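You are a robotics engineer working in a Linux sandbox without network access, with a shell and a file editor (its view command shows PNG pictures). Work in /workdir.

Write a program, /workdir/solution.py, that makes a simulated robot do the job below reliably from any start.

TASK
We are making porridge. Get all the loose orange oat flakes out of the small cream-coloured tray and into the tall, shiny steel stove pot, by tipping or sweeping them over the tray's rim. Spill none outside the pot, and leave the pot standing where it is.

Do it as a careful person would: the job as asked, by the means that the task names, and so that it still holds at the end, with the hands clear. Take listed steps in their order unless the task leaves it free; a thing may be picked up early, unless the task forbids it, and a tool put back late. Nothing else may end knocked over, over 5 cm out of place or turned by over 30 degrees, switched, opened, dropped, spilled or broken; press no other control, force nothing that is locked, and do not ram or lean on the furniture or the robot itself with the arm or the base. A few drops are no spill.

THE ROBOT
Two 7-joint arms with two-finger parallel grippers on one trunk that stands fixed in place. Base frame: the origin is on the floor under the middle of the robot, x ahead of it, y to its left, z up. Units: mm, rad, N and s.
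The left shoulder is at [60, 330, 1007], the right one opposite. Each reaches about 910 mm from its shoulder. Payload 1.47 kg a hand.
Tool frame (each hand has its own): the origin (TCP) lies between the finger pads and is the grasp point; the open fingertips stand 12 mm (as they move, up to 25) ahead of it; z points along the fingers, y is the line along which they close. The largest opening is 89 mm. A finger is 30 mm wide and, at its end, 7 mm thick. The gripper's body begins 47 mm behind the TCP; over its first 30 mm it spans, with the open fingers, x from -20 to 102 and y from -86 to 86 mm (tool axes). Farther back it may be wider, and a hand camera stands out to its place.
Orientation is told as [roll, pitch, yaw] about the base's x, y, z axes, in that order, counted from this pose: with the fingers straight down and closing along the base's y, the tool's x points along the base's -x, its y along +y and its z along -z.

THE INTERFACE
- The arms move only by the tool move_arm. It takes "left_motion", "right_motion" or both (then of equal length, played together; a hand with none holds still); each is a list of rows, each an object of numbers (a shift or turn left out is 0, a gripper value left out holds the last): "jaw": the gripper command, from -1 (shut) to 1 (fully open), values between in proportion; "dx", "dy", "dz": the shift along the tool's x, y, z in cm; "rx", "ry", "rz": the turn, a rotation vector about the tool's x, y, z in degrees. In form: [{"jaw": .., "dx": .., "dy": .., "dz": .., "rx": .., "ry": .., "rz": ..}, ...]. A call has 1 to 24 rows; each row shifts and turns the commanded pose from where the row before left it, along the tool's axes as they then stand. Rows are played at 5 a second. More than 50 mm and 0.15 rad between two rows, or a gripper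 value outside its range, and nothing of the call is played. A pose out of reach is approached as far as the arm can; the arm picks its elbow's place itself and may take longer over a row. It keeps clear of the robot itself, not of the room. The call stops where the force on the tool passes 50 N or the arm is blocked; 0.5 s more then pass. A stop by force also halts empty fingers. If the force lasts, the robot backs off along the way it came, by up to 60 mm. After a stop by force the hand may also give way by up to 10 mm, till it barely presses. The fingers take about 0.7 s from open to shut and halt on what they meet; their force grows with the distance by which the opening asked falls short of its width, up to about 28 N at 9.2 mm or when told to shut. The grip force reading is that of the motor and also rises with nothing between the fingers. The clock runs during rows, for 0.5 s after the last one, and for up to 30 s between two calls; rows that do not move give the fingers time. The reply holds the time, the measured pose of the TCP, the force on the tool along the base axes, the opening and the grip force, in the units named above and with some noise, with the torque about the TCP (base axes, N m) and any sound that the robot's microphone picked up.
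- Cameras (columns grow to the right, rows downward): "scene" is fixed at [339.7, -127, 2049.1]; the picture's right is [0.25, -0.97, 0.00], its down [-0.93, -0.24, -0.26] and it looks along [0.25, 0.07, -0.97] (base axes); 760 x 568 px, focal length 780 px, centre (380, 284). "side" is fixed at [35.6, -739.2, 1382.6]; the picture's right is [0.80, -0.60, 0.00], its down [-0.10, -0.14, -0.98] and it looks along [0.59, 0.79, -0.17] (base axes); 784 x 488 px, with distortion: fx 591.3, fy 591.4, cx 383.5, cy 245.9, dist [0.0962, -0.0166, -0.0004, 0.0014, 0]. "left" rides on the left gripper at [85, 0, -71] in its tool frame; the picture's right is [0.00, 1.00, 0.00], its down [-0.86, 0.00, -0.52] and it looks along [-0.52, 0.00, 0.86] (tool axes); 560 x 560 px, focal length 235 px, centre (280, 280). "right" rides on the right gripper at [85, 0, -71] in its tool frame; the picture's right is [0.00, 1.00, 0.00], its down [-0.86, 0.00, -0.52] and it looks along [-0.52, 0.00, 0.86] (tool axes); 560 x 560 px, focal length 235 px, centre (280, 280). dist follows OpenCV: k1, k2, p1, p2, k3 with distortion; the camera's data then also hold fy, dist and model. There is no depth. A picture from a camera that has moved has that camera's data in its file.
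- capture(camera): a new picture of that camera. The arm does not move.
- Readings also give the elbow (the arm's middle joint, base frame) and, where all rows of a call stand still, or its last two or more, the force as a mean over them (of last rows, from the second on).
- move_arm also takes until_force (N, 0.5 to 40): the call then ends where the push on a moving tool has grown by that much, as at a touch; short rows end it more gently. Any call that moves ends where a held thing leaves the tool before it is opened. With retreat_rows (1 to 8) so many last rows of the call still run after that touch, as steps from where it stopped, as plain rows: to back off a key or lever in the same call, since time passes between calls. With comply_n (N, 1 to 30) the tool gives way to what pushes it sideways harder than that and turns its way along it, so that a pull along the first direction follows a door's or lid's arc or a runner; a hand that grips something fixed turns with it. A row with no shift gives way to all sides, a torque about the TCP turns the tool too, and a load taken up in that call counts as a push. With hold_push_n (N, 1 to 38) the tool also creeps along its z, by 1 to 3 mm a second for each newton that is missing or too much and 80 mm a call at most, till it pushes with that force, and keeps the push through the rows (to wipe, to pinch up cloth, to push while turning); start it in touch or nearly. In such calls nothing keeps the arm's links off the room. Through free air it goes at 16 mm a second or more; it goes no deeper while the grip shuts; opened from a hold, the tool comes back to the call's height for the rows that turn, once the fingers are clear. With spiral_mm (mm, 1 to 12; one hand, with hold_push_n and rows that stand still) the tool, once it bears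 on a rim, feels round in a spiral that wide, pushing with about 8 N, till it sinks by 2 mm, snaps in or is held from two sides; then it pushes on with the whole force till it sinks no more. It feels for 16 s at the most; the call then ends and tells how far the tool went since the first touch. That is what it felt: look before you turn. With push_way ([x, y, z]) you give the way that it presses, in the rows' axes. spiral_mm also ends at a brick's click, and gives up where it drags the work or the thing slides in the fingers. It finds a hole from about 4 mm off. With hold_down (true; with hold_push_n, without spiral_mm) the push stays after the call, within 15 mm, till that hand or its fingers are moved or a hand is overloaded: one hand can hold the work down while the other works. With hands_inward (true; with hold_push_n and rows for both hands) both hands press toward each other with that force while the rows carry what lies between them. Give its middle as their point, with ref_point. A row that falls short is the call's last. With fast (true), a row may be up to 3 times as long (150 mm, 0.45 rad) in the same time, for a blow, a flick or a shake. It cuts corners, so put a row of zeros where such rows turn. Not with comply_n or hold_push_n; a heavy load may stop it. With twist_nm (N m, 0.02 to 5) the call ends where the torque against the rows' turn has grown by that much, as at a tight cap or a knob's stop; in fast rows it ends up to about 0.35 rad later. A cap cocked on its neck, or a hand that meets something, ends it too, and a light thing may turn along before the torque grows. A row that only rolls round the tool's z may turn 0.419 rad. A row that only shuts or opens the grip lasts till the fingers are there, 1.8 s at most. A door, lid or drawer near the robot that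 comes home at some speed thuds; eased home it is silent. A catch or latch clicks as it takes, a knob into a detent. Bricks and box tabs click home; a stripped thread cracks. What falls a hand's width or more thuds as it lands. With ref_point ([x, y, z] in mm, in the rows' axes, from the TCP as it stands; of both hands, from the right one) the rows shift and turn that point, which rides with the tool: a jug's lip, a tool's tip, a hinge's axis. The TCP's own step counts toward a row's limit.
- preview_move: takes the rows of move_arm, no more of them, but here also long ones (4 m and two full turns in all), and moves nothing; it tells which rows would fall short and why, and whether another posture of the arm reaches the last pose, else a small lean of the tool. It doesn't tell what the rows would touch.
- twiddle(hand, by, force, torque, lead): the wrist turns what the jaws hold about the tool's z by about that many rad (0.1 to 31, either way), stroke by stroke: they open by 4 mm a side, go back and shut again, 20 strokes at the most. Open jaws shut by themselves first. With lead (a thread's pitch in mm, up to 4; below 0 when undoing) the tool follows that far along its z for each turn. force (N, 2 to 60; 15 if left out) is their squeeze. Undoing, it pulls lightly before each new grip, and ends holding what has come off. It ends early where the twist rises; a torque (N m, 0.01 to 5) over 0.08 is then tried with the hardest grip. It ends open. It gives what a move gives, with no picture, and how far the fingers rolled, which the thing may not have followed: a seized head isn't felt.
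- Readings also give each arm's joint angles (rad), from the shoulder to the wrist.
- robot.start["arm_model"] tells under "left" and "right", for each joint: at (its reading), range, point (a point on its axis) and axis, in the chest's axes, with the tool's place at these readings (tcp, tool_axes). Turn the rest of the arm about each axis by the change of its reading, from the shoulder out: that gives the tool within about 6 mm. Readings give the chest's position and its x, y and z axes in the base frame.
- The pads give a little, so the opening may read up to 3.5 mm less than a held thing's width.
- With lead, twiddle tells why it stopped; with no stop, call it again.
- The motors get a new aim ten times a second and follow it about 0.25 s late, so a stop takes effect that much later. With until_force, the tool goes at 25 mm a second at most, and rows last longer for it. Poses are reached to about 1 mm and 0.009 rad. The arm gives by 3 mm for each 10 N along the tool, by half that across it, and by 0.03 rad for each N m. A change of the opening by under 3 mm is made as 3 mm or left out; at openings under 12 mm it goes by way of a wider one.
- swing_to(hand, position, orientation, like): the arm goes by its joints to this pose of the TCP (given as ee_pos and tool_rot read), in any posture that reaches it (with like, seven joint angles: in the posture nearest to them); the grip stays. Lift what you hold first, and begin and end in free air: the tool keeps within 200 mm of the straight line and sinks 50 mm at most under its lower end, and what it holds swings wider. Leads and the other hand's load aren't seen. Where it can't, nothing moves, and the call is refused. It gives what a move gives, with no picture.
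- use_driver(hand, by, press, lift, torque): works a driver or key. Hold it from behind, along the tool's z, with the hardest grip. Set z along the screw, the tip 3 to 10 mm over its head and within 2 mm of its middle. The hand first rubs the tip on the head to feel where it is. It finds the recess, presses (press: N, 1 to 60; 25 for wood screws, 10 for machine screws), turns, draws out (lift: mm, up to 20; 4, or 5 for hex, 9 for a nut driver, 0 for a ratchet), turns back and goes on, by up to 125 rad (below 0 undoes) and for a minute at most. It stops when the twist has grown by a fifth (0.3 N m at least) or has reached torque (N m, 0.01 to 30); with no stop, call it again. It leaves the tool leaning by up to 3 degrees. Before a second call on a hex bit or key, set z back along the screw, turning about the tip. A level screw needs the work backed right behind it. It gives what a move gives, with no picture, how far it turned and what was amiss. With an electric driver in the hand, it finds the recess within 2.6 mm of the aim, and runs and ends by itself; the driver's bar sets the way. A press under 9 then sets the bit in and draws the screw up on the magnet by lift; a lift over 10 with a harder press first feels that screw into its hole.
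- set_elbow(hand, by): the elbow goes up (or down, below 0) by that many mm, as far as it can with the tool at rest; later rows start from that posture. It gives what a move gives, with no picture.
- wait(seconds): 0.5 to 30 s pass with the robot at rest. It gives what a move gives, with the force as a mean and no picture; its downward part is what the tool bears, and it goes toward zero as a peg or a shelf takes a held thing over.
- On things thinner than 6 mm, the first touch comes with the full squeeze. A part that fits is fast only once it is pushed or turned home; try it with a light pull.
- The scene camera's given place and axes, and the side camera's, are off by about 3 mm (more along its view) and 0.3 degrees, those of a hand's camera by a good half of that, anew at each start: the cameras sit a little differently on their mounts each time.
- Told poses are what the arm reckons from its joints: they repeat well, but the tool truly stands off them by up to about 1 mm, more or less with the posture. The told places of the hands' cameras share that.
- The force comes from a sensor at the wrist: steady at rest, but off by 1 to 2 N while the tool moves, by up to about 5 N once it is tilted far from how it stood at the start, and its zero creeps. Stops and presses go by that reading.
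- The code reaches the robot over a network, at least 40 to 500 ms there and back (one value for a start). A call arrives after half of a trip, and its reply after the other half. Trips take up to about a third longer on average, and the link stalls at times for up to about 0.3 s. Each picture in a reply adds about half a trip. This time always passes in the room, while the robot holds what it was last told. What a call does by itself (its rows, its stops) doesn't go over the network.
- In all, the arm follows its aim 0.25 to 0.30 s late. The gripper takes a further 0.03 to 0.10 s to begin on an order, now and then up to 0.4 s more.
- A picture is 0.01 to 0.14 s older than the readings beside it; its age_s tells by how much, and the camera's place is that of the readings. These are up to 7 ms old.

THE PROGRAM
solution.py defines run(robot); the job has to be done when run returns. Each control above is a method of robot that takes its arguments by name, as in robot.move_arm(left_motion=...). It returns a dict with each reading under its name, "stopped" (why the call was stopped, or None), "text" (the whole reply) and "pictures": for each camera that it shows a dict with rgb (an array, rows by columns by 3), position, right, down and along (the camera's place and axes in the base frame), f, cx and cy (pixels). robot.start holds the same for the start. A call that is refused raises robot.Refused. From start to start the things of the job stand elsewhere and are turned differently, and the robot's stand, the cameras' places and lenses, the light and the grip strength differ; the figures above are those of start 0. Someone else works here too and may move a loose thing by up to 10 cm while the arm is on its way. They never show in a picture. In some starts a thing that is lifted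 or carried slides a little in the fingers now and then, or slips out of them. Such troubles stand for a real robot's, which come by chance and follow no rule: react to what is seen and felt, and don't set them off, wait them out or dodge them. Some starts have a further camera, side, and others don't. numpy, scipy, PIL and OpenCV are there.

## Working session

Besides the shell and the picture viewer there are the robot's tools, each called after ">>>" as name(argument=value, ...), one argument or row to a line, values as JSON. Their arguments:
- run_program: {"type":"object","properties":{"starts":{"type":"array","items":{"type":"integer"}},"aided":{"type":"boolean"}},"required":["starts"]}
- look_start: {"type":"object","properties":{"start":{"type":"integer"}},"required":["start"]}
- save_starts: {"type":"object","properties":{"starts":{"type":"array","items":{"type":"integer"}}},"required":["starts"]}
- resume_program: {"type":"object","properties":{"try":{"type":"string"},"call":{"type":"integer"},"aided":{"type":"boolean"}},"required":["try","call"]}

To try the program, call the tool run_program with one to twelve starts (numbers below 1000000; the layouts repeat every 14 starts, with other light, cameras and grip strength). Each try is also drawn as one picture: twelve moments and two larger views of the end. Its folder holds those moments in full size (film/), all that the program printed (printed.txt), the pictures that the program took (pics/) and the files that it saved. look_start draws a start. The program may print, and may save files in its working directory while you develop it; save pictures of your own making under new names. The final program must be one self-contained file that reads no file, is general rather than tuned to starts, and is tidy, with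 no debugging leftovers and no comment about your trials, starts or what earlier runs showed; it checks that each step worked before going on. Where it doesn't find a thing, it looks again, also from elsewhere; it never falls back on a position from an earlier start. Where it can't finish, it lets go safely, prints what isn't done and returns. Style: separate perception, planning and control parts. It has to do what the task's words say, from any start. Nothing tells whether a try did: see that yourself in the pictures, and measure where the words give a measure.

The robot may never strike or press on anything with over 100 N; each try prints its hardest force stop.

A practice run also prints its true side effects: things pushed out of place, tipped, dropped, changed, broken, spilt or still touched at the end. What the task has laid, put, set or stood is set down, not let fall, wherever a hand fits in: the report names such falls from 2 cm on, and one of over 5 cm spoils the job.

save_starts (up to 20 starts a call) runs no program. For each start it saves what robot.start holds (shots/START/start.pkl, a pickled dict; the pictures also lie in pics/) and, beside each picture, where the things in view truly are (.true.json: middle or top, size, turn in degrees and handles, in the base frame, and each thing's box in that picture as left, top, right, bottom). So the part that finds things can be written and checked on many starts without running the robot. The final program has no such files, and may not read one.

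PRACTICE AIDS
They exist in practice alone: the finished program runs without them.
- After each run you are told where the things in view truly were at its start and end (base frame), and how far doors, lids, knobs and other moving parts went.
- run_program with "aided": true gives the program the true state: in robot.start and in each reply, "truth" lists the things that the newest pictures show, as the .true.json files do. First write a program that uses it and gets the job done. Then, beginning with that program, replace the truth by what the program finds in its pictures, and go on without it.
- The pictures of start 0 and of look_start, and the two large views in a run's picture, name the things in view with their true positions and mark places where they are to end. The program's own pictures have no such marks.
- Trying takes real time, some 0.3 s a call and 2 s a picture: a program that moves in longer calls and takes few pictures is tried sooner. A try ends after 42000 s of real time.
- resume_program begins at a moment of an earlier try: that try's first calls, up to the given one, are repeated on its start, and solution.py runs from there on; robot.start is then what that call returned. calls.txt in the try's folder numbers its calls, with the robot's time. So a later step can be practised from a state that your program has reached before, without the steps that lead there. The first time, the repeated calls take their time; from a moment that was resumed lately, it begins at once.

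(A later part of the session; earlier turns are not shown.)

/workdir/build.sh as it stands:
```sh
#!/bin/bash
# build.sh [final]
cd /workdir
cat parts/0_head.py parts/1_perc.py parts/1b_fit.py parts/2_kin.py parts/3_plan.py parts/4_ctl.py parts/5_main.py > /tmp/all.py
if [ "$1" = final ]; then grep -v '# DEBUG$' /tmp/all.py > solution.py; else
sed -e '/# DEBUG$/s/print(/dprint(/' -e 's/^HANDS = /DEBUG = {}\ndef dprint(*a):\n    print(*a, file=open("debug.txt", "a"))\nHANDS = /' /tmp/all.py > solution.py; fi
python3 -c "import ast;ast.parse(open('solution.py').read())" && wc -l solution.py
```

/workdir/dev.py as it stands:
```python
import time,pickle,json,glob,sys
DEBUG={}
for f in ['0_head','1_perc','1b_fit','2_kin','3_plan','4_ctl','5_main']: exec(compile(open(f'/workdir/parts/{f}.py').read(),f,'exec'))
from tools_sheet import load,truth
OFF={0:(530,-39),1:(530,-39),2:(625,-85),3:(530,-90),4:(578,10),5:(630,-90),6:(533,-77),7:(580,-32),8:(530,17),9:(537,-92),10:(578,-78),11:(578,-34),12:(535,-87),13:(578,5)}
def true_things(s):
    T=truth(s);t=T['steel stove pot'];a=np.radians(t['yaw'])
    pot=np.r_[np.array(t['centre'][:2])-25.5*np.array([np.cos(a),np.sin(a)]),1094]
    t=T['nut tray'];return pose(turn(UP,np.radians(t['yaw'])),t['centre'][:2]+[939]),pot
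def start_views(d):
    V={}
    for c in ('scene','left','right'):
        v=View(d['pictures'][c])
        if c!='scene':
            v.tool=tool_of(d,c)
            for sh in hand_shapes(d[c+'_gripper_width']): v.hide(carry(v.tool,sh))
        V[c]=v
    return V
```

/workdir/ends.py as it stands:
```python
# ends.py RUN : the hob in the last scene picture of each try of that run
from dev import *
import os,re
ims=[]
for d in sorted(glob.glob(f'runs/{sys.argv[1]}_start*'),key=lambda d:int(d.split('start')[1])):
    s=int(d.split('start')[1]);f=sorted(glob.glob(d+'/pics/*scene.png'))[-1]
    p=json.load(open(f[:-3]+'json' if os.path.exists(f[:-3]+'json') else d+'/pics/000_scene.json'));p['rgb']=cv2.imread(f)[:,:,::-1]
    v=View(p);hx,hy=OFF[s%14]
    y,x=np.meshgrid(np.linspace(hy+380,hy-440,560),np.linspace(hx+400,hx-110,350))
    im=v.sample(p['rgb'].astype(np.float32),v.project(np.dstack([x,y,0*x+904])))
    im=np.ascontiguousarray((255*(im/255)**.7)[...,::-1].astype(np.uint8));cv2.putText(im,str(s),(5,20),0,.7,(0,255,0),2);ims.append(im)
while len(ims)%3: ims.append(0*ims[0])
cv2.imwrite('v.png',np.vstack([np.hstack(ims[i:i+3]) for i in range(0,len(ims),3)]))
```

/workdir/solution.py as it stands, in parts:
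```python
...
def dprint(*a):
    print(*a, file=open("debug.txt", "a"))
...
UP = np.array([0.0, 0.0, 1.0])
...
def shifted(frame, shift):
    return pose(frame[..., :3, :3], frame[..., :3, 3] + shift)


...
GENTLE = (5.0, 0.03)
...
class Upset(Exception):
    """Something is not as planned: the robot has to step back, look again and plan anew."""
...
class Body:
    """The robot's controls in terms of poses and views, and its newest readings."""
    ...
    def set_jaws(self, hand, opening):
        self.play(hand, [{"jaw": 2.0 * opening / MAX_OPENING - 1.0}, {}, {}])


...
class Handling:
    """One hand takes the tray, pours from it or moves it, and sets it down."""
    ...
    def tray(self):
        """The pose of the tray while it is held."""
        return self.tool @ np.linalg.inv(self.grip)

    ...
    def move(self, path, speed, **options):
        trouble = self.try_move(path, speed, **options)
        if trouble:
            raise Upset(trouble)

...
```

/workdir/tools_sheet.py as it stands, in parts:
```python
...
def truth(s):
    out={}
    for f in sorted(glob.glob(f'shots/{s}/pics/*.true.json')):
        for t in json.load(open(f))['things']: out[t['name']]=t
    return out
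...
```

```bash
cd /workdir && python3 - <<'EOF'
from dev import *
L={s:true_things(s) for s in range(14)}
tab={s:[round(float(x)) for x in truth(s)['nut tray']['centre'][:2]] for s in range(14)}
print(tab)
open('inject.py','w').write('''

LAYOUTS = %r
_run = run
def run(robot):
    tr = robot.start["truth"]
    things = tr["things"] if isinstance(tr, dict) else tr
    c = [t for t in things if t["name"] == "nut tray"][0]["centre"]
    lay = min(LAYOUTS, key=lambda s: np.hypot(LAYOUTS[s][0] - c[0], LAYOUTS[s][1] - c[1]))
    test = TESTS.get(lay)
    dprint("layout", lay, test)
    once = [1]
    if test == "spill":
        old = Handling.pour_path
        def pp(self, pour, pot, tilts):
            return old(self, pour, pot + np.array([-38.0, 0, 55.0]), tilts)
        Handling.pour_path = pp
    if test == "drop":
        old = Handling.take
        def take(self):
            old(self)
            if once and once.pop():
                self.move([shifted(self.tool, UP * 25)], GENTLE)
                self.body.set_jaws(self.hand, 20.0)
                self.move([shifted(self.tool, UP * 25)], GENTLE)
                self.body.set_jaws(self.hand, 0.0)
        Handling.take = take
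    if test and test.startswith("pot"):
        old = Handling.take
        d = np.array(eval(test[3:]) + (0,), float)
        def take(self):
            old(self)
            if once and once.pop():
                self.job.room = replace(self.job.room, pot=self.job.room.pot + d)
        Handling.take = take
    if test == "blind":
        oldv = Body.view
        def view(self, camera):
            v = oldv(self, camera)
            if camera == "scene":
                v.free[:] = 0
            return v
        Body.view = view
    if test == "mid":
        old = Handling.check_grip
        def cg(self):
            v = old(self)
            if self.tray[2, 2] < -0.01 and once and once.pop():
                raise Upset("test")
            return v
        Handling.check_grip = cg
    _run(robot)
'''%tab)
EOF
./build.sh && cat inject.py >> solution.py && echo 'TESTS = {1: "spill", 13: "drop", 3: "pot(0,85)", 0: "blind", 12: "mid", 10: "pot(-60,-60)"}' >> solution.py
```

```text
{0: [669, 135], 1: [634, 158], 2: [700, 103], 3: [645, 152], 4: [643, 226], 5: [752, -3], 6: [678, 111], 7: [699, 110], 8: [644, 166], 9: [637, 100], 10: [687, 100], 11: [733, 130], 12: [634, 149], 13: [629, 149]}
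1390 solution.py
```

>>> run_program(
  starts=[29,41,31,42,40,38],
  aided=true,
)

```text
start 29: the program ran to its end; ended at 113 s after 47 calls; force stops 0; side effects: none; picture: runs/008_start29/film.png
truly, at the start (base frame, mm): nut tray middle [634.0, 158.0, 921.0], turned 177.0 degrees; steel stove pot middle [651.0, -119.0, 999.0], turned 164.0 degrees
truly, at the end (base frame, mm): nut tray middle [636.0, 158.0, 921.0], turned 177.0 degrees; steel stove pot middle [651.0, -119.0, 999.0], turned 164.0 degrees; capsule coffee machine capsule lid middle [735.0, -540.0, 1184.0], turned to -0.0 degrees (shut 0.0, open 75.0)
truly, parts that move: hob front left dial turns from -165 (shut) to 0 (open) degrees: 0 at the start, 0 to 0 on the way, 0 at the end; hob back left dial turns from -165 (shut) to 0 (open) degrees: 0 at the start, 0 to 0 on the way, 0 at the end; hob back right dial turns from -165 (shut) to 0 (open) degrees: 0 at the start, 0 to 0 on the way, 0 at the end; hob front right dial turns from -165 (shut) to 0 (open) degrees: 0 at the start, 0 to 0 on the way, 0 at the end; cooker hood pull-out screen slides from 0 (shut) to 160 (open) mm: 0 at the start, 0 to 0 on the way, 0 at the end; capsule coffee machine capsule lid turns from 0 (shut) to 75 (open) degrees: -0 at the start, -0 to -0 on the way, -0 at the end; capsule coffee machine espresso key slides from 0 (shut) to 2 (open) mm: -0 at the start, -0 to -0 on the way, -0 at the end; capsule coffee machine lungo key slides from 0 (shut) to 2 (open) mm: -0 at the start, -0 to -0 on the way, -0 at the end
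Done: the tray is empty and back in its place.

start 41: the program ran to its end; ended at 164 s after 71 calls; force stops 0; side effects: none; picture: runs/008_start41/film.png
truly, at the start (base frame, mm): nut tray middle [629.0, 149.0, 921.0], turned -108.0 degrees; steel stove pot middle [753.0, -108.0, 999.0], turned -3.0 degrees
truly, at the end (base frame, mm): nut tray middle [629.0, 151.0, 921.0], turned -108.0 degrees; steel stove pot middle [753.0, -108.0, 999.0], turned -3.0 degrees
truly, parts that move: hob front left dial turns from -165 (shut) to 0 (open) degrees: 0 at the start, 0 to 0 on the way, 0 at the end; hob back left dial turns from -165 (shut) to 0 (open) degrees: 0 at the start, 0 to 0 on the way, 0 at the end; hob back right dial turns from -165 (shut) to 0 (open) degrees: 0 at the start, 0 to 0 on the way, 0 at the end; hob front right dial turns from -165 (shut) to 0 (open) degrees: 0 at the start, 0 to 0 on the way, 0 at the end; cooker hood pull-out screen slides from 0 (shut) to 160 (open) mm: 0 at the start, 0 to 0 on the way, 0 at the end; capsule coffee machine capsule lid turns from 0 (shut) to 75 (open) degrees: -0 at the start, -0 to -0 on the way, -0 at the end; capsule coffee machine espresso key slides from 0 (shut) to 2 (open) mm: -0 at the start, -0 to -0 on the way, -0 at the end
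Looking again: the tray has left the fingers.
Done: the tray is empty and back in its place.

start 31: the program ran to its end; ended at 153 s after 66 calls; force stops 0; side effects: none; picture: runs/008_start31/film.png
truly, at the start (base frame, mm): nut tray middle [645.0, 152.0, 921.0], turned 8.0 degrees; steel stove pot middle [745.0, -156.0, 999.0], turned -85.0 degrees
truly, at the end (base frame, mm): nut tray middle [645.0, 151.0, 921.0], turned 7.0 degrees; steel stove pot middle [745.0, -156.0, 999.0], turned -85.0 degrees; capsule coffee machine capsule lid middle [735.0, -590.0, 1184.0], turned to -0.0 degrees (shut 0.0, open 75.0)
truly, parts that move: hob front left dial turns from -165 (shut) to 0 (open) degrees: 0 at the start, 0 to 0 on the way, 0 at the end; hob back left dial turns from -165 (shut) to 0 (open) degrees: 0 at the start, 0 to 0 on the way, 0 at the end; hob back right dial turns from -165 (shut) to 0 (open) degrees: 0 at the start, 0 to 0 on the way, 0 at the end; hob front right dial turns from -165 (shut) to 0 (open) degrees: 0 at the start, 0 to 0 on the way, 0 at the end; capsule coffee machine capsule lid turns from 0 (shut) to 75 (open) degrees: -0 at the start, -0 to -0 on the way, -0 at the end; cooker hood pull-out screen slides from 0 (shut) to 160 (open) mm: 0 at the start, 0 to 0 on the way, 0 at the end
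Looking again: stopped in row 5 (right hand): the held thing left the tool; the commanded pose is now the measured one.
Done: the tray is empty and back in its place.

start 42: the program ran to its end; ended at 164 s after 68 calls; force stops 0; side effects: none; picture: runs/008_start42/film.png
truly, at the start (base frame, mm): nut tray middle [669.0, 135.0, 921.0], turned 80.0 degrees; steel stove pot middle [678.0, -226.0, 999.0], turned 0.0 degrees
truly, at the end (base frame, mm): nut tray middle [669.0, 135.0, 921.0], turned 80.0 degrees; steel stove pot middle [678.0, -226.0, 999.0], turned 0.0 degrees; capsule coffee machine capsule lid middle [735.0, -540.0, 1184.0], turned to -0.0 degrees (shut 0.0, open 75.0)
truly, parts that move: capsule coffee machine capsule lid turns from 0 (shut) to 75 (open) degrees: -0 at the start, -0 to -0 on the way, -0 at the end; hob front left dial turns from -165 (shut) to 0 (open) degrees: 0 at the start, 0 to 0 on the way, 0 at the end; hob back left dial turns from -165 (shut) to 0 (open) degrees: 0 at the start, 0 to 0 on the way, 0 at the end; hob back right dial turns from -165 (shut) to 0 (open) degrees: 0 at the start, 0 to 0 on the way, 0 at the end; hob front right dial turns from -165 (shut) to 0 (open) degrees: 0 at the start, 0 to 0 on the way, 0 at the end; cooker hood pull-out screen slides from 0 (shut) to 160 (open) mm: 0 at the start, 0 to 0 on the way, 0 at the end; capsule coffee machine espresso key slides from 0 (shut) to 2 (open) mm: -0 at the start, -0 to -0 on the way, -0 at the end
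Not done: the flakes are not all in the pot, as the pot was not found.

start 40: the program ran to its end; ended at 204 s after 85 calls; force stops 0; side effects: none; picture: runs/008_start40/film.png
truly, at the start (base frame, mm): nut tray middle [634.0, 149.0, 921.0], turned 18.0 degrees; steel stove pot middle [697.0, -184.0, 999.0], turned 114.0 degrees
truly, at the end (base frame, mm): nut tray middle [634.0, 148.0, 921.0], turned 18.0 degrees; steel stove pot middle [697.0, -184.0, 999.0], turned 114.0 degrees; capsule coffee machine capsule lid middle [735.0, -590.0, 1184.0], turned to -0.0 degrees (shut 0.0, open 75.0)
truly, parts that move: hob front left dial turns from -165 (shut) to 0 (open) degrees: 0 at the start, 0 to 0 on the way, 0 at the end; hob back left dial turns from -165 (shut) to 0 (open) degrees: 0 at the start, 0 to 0 on the way, 0 at the end; hob back right dial turns from -165 (shut) to 0 (open) degrees: 0 at the start, 0 to 0 on the way, 0 at the end; hob front right dial turns from -165 (shut) to 0 (open) degrees: 0 at the start, 0 to 0 on the way, 0 at the end; capsule coffee machine capsule lid turns from 0 (shut) to 75 (open) degrees: -0 at the start, -0 to -0 on the way, -0 at the end; cooker hood pull-out screen slides from 0 (shut) to 160 (open) mm: 0 at the start, 0 to 0 on the way, 0 at the end; capsule coffee machine espresso key slides from 0 (shut) to 2 (open) mm: -0 at the start, -0 to -0 on the way, -0 at the end; capsule coffee machine lungo key slides from 0 (shut) to 2 (open) mm: -0 at the start, -0 to -0 on the way, -0 at the end
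Looking again: test.
Done: the tray is empty and back in its place.

start 38: the program ran to its end; ended at 112 s after 50 calls; force stops 0; side effects: none; picture: runs/008_start38/film.png
truly, at the start (base frame, mm): nut tray middle [687.0, 100.0, 921.0], turned 22.0 degrees; steel stove pot middle [735.0, -149.0, 999.0], turned -42.0 degrees
truly, at the end (base frame, mm): nut tray middle [686.0, 100.0, 921.0], turned 22.0 degrees; steel stove pot middle [735.0, -149.0, 999.0], turned -42.0 degrees
truly, parts that move: hob front left dial turns from -165 (shut) to 0 (open) degrees: 0 at the start, 0 to 0 on the way, 0 at the end; hob back left dial turns from -165 (shut) to 0 (open) degrees: 0 at the start, 0 to 0 on the way, 0 at the end; hob back right dial turns from -165 (shut) to 0 (open) degrees: 0 at the start, 0 to 0 on the way, 0 at the end; hob front right dial turns from -165 (shut) to 0 (open) degrees: 0 at the start, 0 to 0 on the way, 0 at the end; cooker hood pull-out screen slides from 0 (shut) to 160 (open) mm: 0 at the start, 0 to 0 on the way, 0 at the end; capsule coffee machine capsule lid turns from 0 (shut) to 75 (open) degrees: -0 at the start, -0 to -0 on the way, -0 at the end; capsule coffee machine espresso key slides from 0 (shut) to 2 (open) mm: -0 at the start, -0 to -0 on the way, -0 at the end
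Done: the tray is empty and back in its place.
```

```bash
cd /workdir && python3 ends.py 008; cut -c1-230 runs/008_start31/debug.txt | head -60
```

```text
layout 3 pot(0,85)
survey [532. -86. 904.] [ 743.5 -133.9 1094. ] [644.4 149.3] 8.7 6603 -1.0 0.9
plan right [ 0. -1.  0.] [ 1.  0. -0.] [  55. -171.] 1.98 Pour(corner=array([1., 1.]), heading=np.float64(1.8849555921538759), swing=np.float64(0.0))
    6.8 l 11 [339.7, 460.7, 1306.3] [0.271, -0.271, -0.482, 1.229, -0.147, 2.15, -2.545] [-0.1, -0.2, -0.3] 88.9 0.0 
    8.5 r 3 [305.5, -97.0, 1344.7] [0.548, 0.073, 0.248, 0.719, -0.024, 2.351, -2.363] [0.2, 0.0, 0.3] 28.1 0.1 
    12.4 r 16 [463.9, 0.1, 1257.0] [0.51, -0.054, 0.288, 1.417, -0.276, 1.391, -0.846] [-0.2, -0.2, 0.3] 28.1 0.2 
    16.3 r 16 [621.1, 98.0, 1170.7] [0.592, 0.278, 0.194, 1.492, -0.892, 0.71, 1.103] [-0.3, -0.1, 0.1] 28.1 0.0 
tray (array([644.7, 151.5]), np.float64(8.0)) 0.99 1.2
confirm pot [ 743.1 -134.2 1094. ] [(43, 58, 49.4, [743.1, -134.2])]
    19.8 r 12 [621.8, 98.8, 990.4] [0.667, 0.415, 0.058, 1.719, -1.333, 0.489, 1.642] [-0.1, 0.1, 0.1] 28.1 0.1 
tray (array([645. , 151.8]), np.float64(8.1)) 0.97 1.4
    23.1 r 12 [622.3, 99.8, 946.0] [0.695, 0.483, 0.021, 1.721, -1.466, 0.473, 1.798] [-0.3, -0.1, 0.3] 28.1 0.0 
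    24.8 r 3 [622.4, 99.5, 945.8] [0.695, 0.483, 0.021, 1.723, -1.466, 0.473, 1.798] [-0.4, -0.3, 0.1] 2.7 26.0 
calibrate [-0.1  0.8 -0.6] 0.75 [-0.2  0.8 -0.4] [ 0.   0.9 -0.1]
    26.7 r 5 [622.4, 100.2, 957.4] [0.689, 0.468, 0.031, 1.719, -1.428, 0.482, 1.752] [-0.2, -0.2, -1.8] 3.1 25.0 
grip (9, 7, 6) (11, 6, 6) 0.0 0.0 [-0. -0. -0.] [ 0. -0. -0.] depth 20.8
    28.4 r 13 [622.1, 100.5, 1025.1] [0.656, 0.377, 0.082, 1.695, -1.244, 0.525, 1.538] [-0.3, -0.1, 0.3] 0.0 22.6 stopped in row 5 (right hand): the held thing left the tool; the commanded pose is now the measured one
    30.1 r 3 [622.3, 100.8, 1024.6] [0.656, 0.38, 0.084, 1.691, -1.237, 0.531, 1.531] [-0.4, -0.2, 0.1] 28.1 0.1 
    32.6 r 9 [622.2, 100.7, 1164.8] [0.613, 0.291, 0.178, 1.487, -0.913, 0.719, 1.131] [-0.3, -0.1, -0.1] 28.1 0.0 
    36.1 r 14 [480.3, -180.6, 1234.8] [0.632, -0.229, 0.136, 1.787, -0.88, 1.562, 2.147] [0.5, -0.3, -0.6] 28.1 0.0 
    39.6 r 14 [338.6, -458.7, 1306.0] [0.311, -0.286, -0.494, 1.239, -0.162, 2.147, 2.192] [-0.1, -0.2, 0.0] 28.1 0.0 
survey [532. -86. 904.] [ 743.5 -133.9 1094. ] [645.7 147.5] 7.3 5910 -1.0 0.91
plan right [0. 1. 0.] [ 1. -0. -0.] [ 55. 148.] 1.73 Pour(corner=array([ 1., -1.]), heading=np.float64(-1.4660765716752369), swing=np.float64(0.0))
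    43.9 r 3 [338.3, -459.1, 1306.3] [0.311, -0.288, -0.494, 1.239, -0.164, 2.149, 2.192] [0.1, 0.3, 0.1] 28.1 0.1 
    47.4 r 14 [471.7, -137.1, 1239.7] [0.714, -0.347, -0.138, 1.768, -0.257, 1.285, 1.756] [-0.1, -0.3, 0.2] 28.1 0.0 
    51.1 r 14 [602.0, 183.9, 1171.0] [0.916, 0.492, -0.026, 1.176, -0.826, 0.869, 1.121] [-0.2, -0.2, 0.4] 28.1 0.0 
tray (array([645.3, 150.6]), np.float64(6.6)) 0.99 1.5
confirm pot None []
confirm pot [ 743.4 -133.9 1094. ] [(106, 120, 49.2, [743.4, -133.9]), (28, 120, 50.0, [836.8, -195.4]), (24, 120, 50.2, [667.3, -197.3])]
    55.0 r 12 [609.7, 195.7, 990.3] [0.967, 0.63, -0.136, 1.408, -1.056, 0.613, 1.513] [-0.3, -0.4, 0.2] 28.1 0.1 
tray (array([645.6, 150.4]), np.float64(6.7)) 0.96 0.8
    58.4 r 11 [610.8, 194.6, 945.4] [0.991, 0.688, -0.182, 1.435, -1.134, 0.557, 1.646] [-0.2, -0.4, 0.0] 28.1 0.1 
    60.0 r 3 [610.8, 194.6, 945.5] [0.99, 0.688, -0.18, 1.433, -1.133, 0.559, 1.642] [-0.1, -0.5, 0.2] 3.1 24.9 
calibrate [-0.   0.1 -0.8] 0.94 [ 0.5  0.1 -0.5] [-0.2  0.2 -0.1]
    62.0 r 5 [610.4, 194.4, 957.6] [0.984, 0.668, -0.171, 1.433, -1.114, 0.569, 1.616] [-0.3, -0.2, -1.3] 3.1 25.3 
grip (6, 2, 3) (6, 2, 3) 0.05 0.0 [0. 0. 0.] [-0. -0.  0.] depth 21.0
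    65.6 r 13 [601.8, 184.3, 1170.3] [0.93, 0.501, -0.037, 1.161, -0.822, 0.887, 1.133] [-0.2, -0.2, -1.4] 3.1 25.3 
grip (6, 1, 3) (6, 1, 4) 0.14 0.0 [0. 0. 0.] [-0.  0.  0.] depth 21.0
pour 1.47 Pour(corner=array([ 1., -1.]), heading=np.float64(-1.4660765716752369), swing=np.float64(0.0))
    70.1 r 17 [652.0, -83.0, 1231.5] [0.649, 0.243, -0.166, 1.222, -0.356, 1.166, 1.447] [0.1, 0.3, -1.5] 2.7 24.8 
grip (5, 0, 2) (5, 0, 3) 0.15 0.0 [0. 0. 0.] [0. 0. 0.] depth 21.0
pot [ 742.7 -132.1 1094. ] [(56, 57, 48.8, [742.7, -132.1])]
    72.0 r 3 [650.1, -80.5, 1232.0] [0.654, 0.241, -0.164, 1.22, -0.36, 1.169, 1.45] [0.1, 0.1, -1.5] 2.7 24.6 
    76.7 r 20 [671.0, -92.0, 1244.8] [0.496, 0.232, -0.147, 1.218, 0.023, 1.061, 1.365] [-0.6, 0.2, -1.3] 2.7 25.3 
tilt 55.0
grip (6, 0, 3) (6, 0, 3) 0.14 0.0 [0. 0. 0.] [0. 0. 0.] depth 21.0
pot [ 742.6 -132.  1094. ] [(62, 63, 48.9, [742.6, -132.0])]
    81.5 r 18 [738.2, -98.3, 1231.3] [0.316, 0.426, -0.084, 1.037, 0.347, 0.998, 1.25] [-0.5, -0.1, -1.1] 2.7 25.1 
tilt 70.0
grip (17, 4, 9) (2, 0, 0) 0.16 0.0 [ 0. -0.  0.] [-0.  0.  0.] depth 21.0
pot [ 741.9 -131.8 1094. ] [(58, 73, 49.3, [741.9, -131.8])]
    86.2 r 17 [738.6, -120.1, 1216.5] [0.209, 0.361, -0.03, 1.203, 0.571, 0.92, 1.138] [-0.9, 0.2, -0.9] 2.7 25.1 
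tilt 80.0
grip (5, 2, 2) (6, 2, 2) 0.0 0.0 [ 0. -0.  0.] [-0.  0.  0.] depth 21.0
pot [ 742.8 -131.3 1094. ] [(57, 69, 49.4, [742.8, -131.3])]
    91.3 r 20 [744.1, -145.6, 1205.7] [0.089, 0.342, 0.024, 1.304, 0.838, 0.897, 0.993] [-1.1, -0.1, -0.8] 2.7 25.3 
tilt 92.0
grip (30, 6, 16) (60, 12, 46) 0.45 8.7 [0.3 0.  6. ] [-0.   4.7  0. ] depth 18.2
    95.4 r 15 [740.7, -157.7, 1204.5] [-0.002, 0.349, 0.063, 1.326, 1.018, 0.976, 0.873] [-0.9, -0.2, -0.8] 2.7 25.6 
    99.1 r 15 [742.9, -174.8, 1193.8] [-0.08, 0.36, 0.089, 1.377, 1.19, 1.019, 0.78] [-1.3, -0.2, -0.8] 2.7 25.1 
```

View /workdir/v.png

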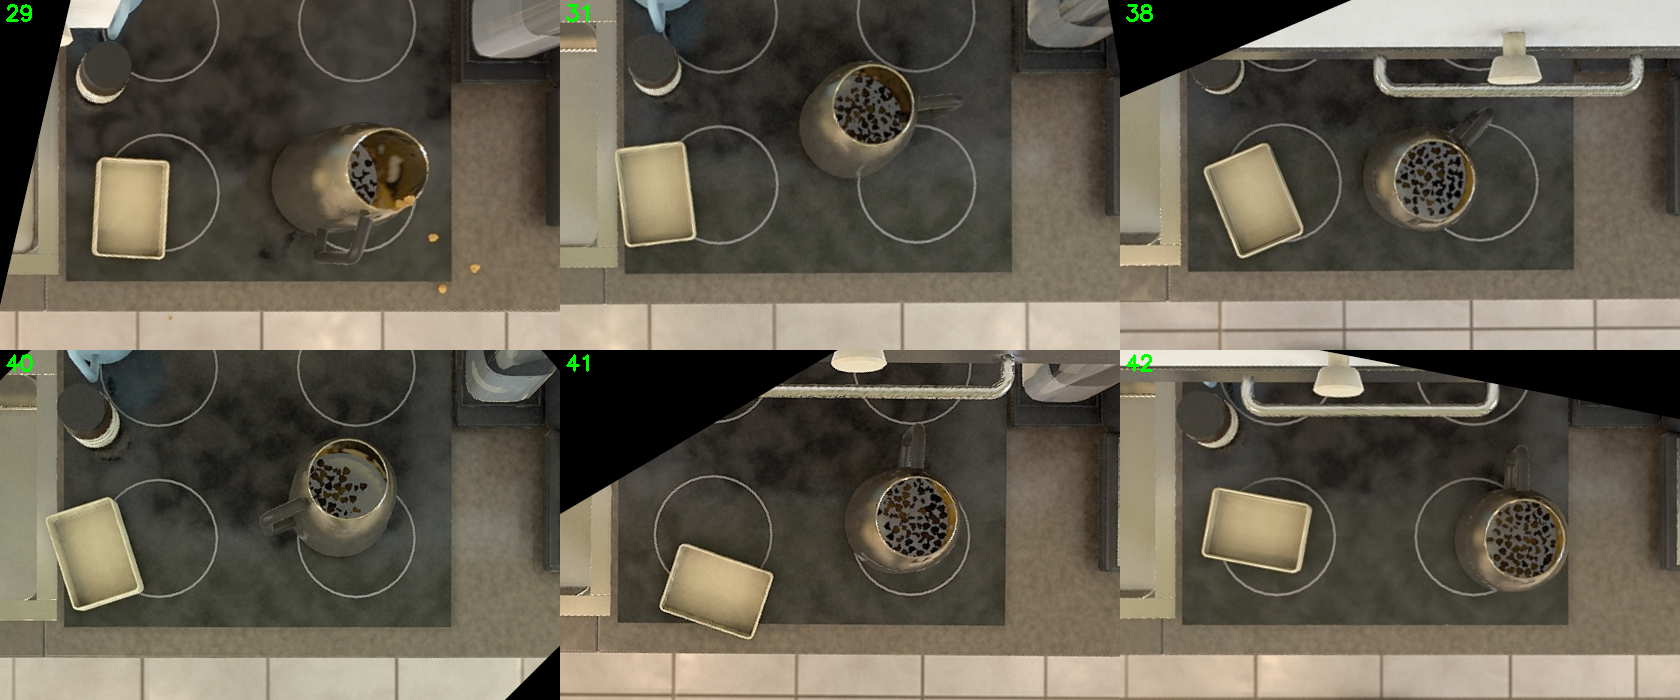

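View /workdir/runs/008_start29/film.png

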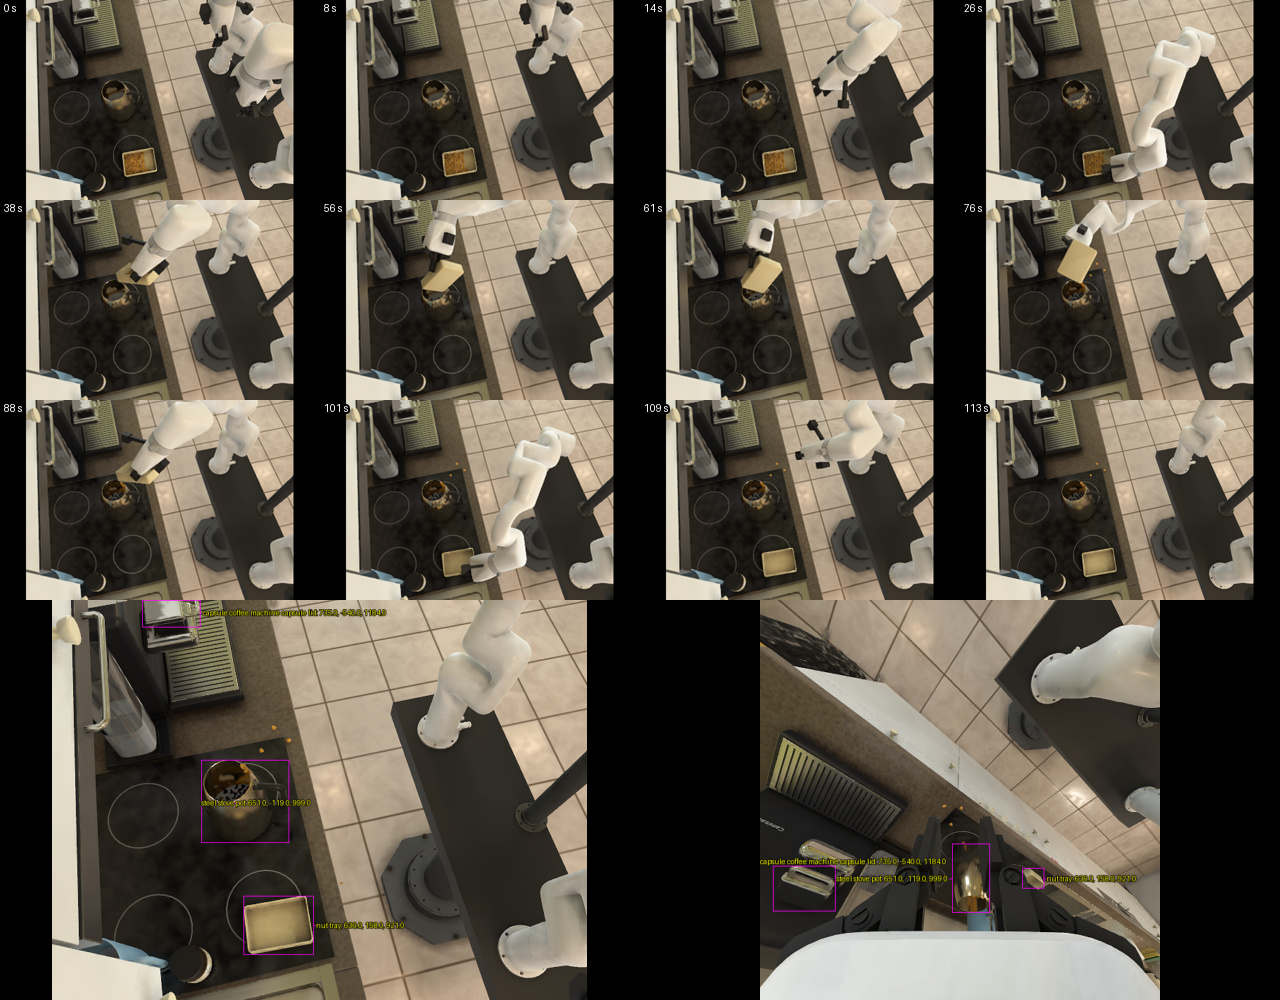

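```bash
cd /workdir && ls runs/008_start29/film; for s in 42 38 40; do echo == $s; grep -v -e '^    ' -e '^grip' -e '^tilt' runs/008_start$s/debug.txt | cut -c1-200; done; ls runs/008_start42/pics | grep png
```

```text
00_0s.png
01_8s.png
02_14s.png
03_26s.png
04_38s.png
05_56s.png
06_61s.png
07_76s.png
08_88s.png
09_101s.png
10_109s.png
11_113s.png
== 42
layout 0 blind
survey [536. -32. 904.] [ 657.  -225.4 1094. ] [673.4 137.1] 79.5 4726 -1.0 0.87
plan right [0. 1. 0.] [ 1. -0. -0.] [ 40. -51.] 2.0 Pour(corner=array([ 1., -1.]), heading=np.float64(-1.6755160819145565), swing=np.float64(0.0))
tray (array([669.2, 134.2]), np.float64(79.5)) 0.97 2.2
confirm pot None []
confirm pot None []
tray (array([669.4, 133.8]), np.float64(79.6)) 0.94 2.1
calibrate [ 0.9 -0.2 -1.5] 0.87 [ 2.  -0.9 -1.5] [0.4 0.  0.1]
pour 1.91 Pour(corner=array([ 1., -1.]), heading=np.float64(-1.6755160819145565), swing=np.float64(0.0))
pot [ 653.7 -228.1 1094. ] [(48, 58, 49.5, [653.7, -228.1]), (24, 120, 49.2, [742.0, -268.8])]
pot [ 653.9 -228.5 1094. ] [(55, 76, 49.2, [653.9, -228.5]), (23, 84, 48.6, [729.7, -286.6]), (20, 96, 49.2, [736.3, -272.7])]
pot [ 654.4 -228.1 1094. ] [(62, 75, 49.0, [654.4, -228.1])]
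pot [ 654.2 -227.4 1094. ] [(56, 70, 49.2, [654.2, -227.4]), (26, 82, 49.7, [742.6, -271.0])]
flakes left 0 0.17
== 38
layout 10 pot(-60,-60)
survey [582. -78. 904.] [ 719.3 -129.3 1094. ] [687.6 104.4] 22.3 6572 -1.0 0.89
plan right [0. 1. 0.] [ 1. -0. -0.] [  55. -158.] 1.76 Pour(corner=array([ 1., -1.]), heading=np.float64(-1.2566370614359172), swing=np.float64(0.0))
tray (array([686.1,  98.7]), np.float64(21.8)) 0.98 2.3
confirm pot None []
confirm pot [ 719.2 -129.1 1094. ] [(79, 120, 49.3, [719.2, -129.1]), (23, 120, 51.0, [734.5, -195.9]), (22, 120, 48.4, [729.0, -204.2])]
tray (array([686.1,  98.6]), np.float64(21.8)) 0.96 0.6
calibrate [-0.1  0.2 -0.8] 0.94 [ 1.4  0.2 -0.1] [-0.2 -0.1 -0.2]
pour 1.48 Pour(corner=array([ 1., -1.]), heading=np.float64(-1.2566370614359172), swing=np.float64(0.0))
pot [ 716.8 -133.8 1094. ] [(40, 40, 48.6, [716.8, -133.8]), (23, 120, 48.5, [735.4, -228.3])]
pour 1.26 Pour(corner=array([ 1., -1.]), heading=np.float64(-1.4660765716752369), swing=np.float64(0.0))
pot [ 716.5 -133.4 1094. ] [(41, 42, 49.2, [716.5, -133.4]), (22, 120, 50.2, [741.3, -216.0])]
pot [ 716.5 -133.7 1094. ] [(50, 57, 49.0, [716.5, -133.7])]
pot [ 716.6 -133.7 1094. ] [(60, 74, 49.2, [716.6, -133.7])]
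pot [ 716.7 -133.6 1094. ] [(55, 69, 49.2, [716.7, -133.6])]
flakes left 0 0.17
survey [582. -78. 904.] [ 719.7 -128.9 1094. ] [686.9 104.5] 22.6 0 0.0 0.24
plan
== 40
layout 12 mid
survey [532. -82. 904.] [ 706.2 -203.6 1094. ] [634.1 150. ] 18.1 6067 -1.0 0.94
plan right [ 0. -1.  0.] [ 1.  0. -0.] [  48. -162.] 1.68 Pour(corner=array([1., 1.]), heading=np.float64(1.6755160819145565), swing=np.float64(0.0))
tray (array([633.1, 148.9]), np.float64(18.3)) 0.96 1.4
confirm pot None []
confirm pot [ 706.2 -203.6 1094. ] [(106, 120, 49.0, [706.2, -203.6]), (19, 120, 48.7, [611.7, -216.3])]
tray (array([633.7, 149.1]), np.float64(18.1)) 0.93 0.1
calibrate [ 0.8 -2.4  0.2] 0.94 [-0.8 -2.6  1. ] [ 0.5 -0.2  0.2]
pour 1.4 Pour(corner=array([1., 1.]), heading=np.float64(1.6755160819145565), swing=np.float64(0.0))
pot [ 708.2 -208.4 1094. ] [(50, 52, 49.1, [708.2, -208.4])]
pot [ 708.5 -208.4 1094. ] [(71, 74, 49.1, [708.5, -208.4])]
pot [ 708.4 -209.1 1094. ] [(60, 61, 49.8, [708.4, -209.1])]
pot [ 708.3 -209.5 1094. ] [(53, 62, 50.1, [708.3, -209.5]), (25, 82, 51.1, [802.9, -174.2])]
survey [532. -82. 904.] [ 706.2 -203.6 1094. ] [633.7 150.8] 17.8 1954 1.0 0.94
plan right [ 0. -1.  0.] [ 1.  0. -0.] [ 48. 158.] 0.48 Pour(corner=array([1., 1.]), heading=np.float64(1.6755160819145565), swing=np.float64(0.0))
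tray (array([633.4, 147. ]), np.float64(18.0)) 1.0 1.8
confirm pot None []
confirm pot [ 706.2 -203.6 1094. ] [(105, 120, 49.0, [706.2, -203.6]), (19, 120, 49.0, [616.3, -200.4]), (21, 120, 48.8, [611.8, -217.9])]
tray (array([634.2, 147.5]), np.float64(17.8)) 0.94 -0.2
calibrate [ 0.1 -0.2 -0.1] 0.92 [-0.3 -0.2  0.6] [ 0.2 -0.1  0.2]
pour 0.2 Pour(corner=array([1., 1.]), heading=np.float64(1.6755160819145565), swing=np.float64(0.0))
pot [ 708.  -208.5 1094. ] [(48, 50, 49.2, [708.0, -208.5])]
pot [ 708.9 -208.4 1094. ] [(71, 74, 49.1, [708.9, -208.4])]
pot [ 708.4 -209.3 1094. ] [(53, 55, 49.8, [708.4, -209.3])]
pot [ 708.5 -209.5 1094. ] [(51, 57, 50.1, [708.5, -209.5])]
flakes left 0 0.11
survey [532. -82. 904.] [ 706.  -203.7 1094. ] [634.4 149.4] 17.7 0 0.0 0.24
plan
000_left.png
000_right.png
000_scene.png
000_side.png
001_scene.png
002_left.png
003_right.png
007_scene.png
009_left.png
015_right.png
016_scene.png
018_right.png
022_right.png
024_right.png
027_right.png
031_right.png
035_right.png
037_right.png
040_right.png
043_right.png
046_right.png
049_right.png
053_right.png
058_right.png
063_right.png
066_right.png
074_scene.png
075_left.png
076_right.png
077_scene.png
079_left.png
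082_scene.png
087_right.png
```

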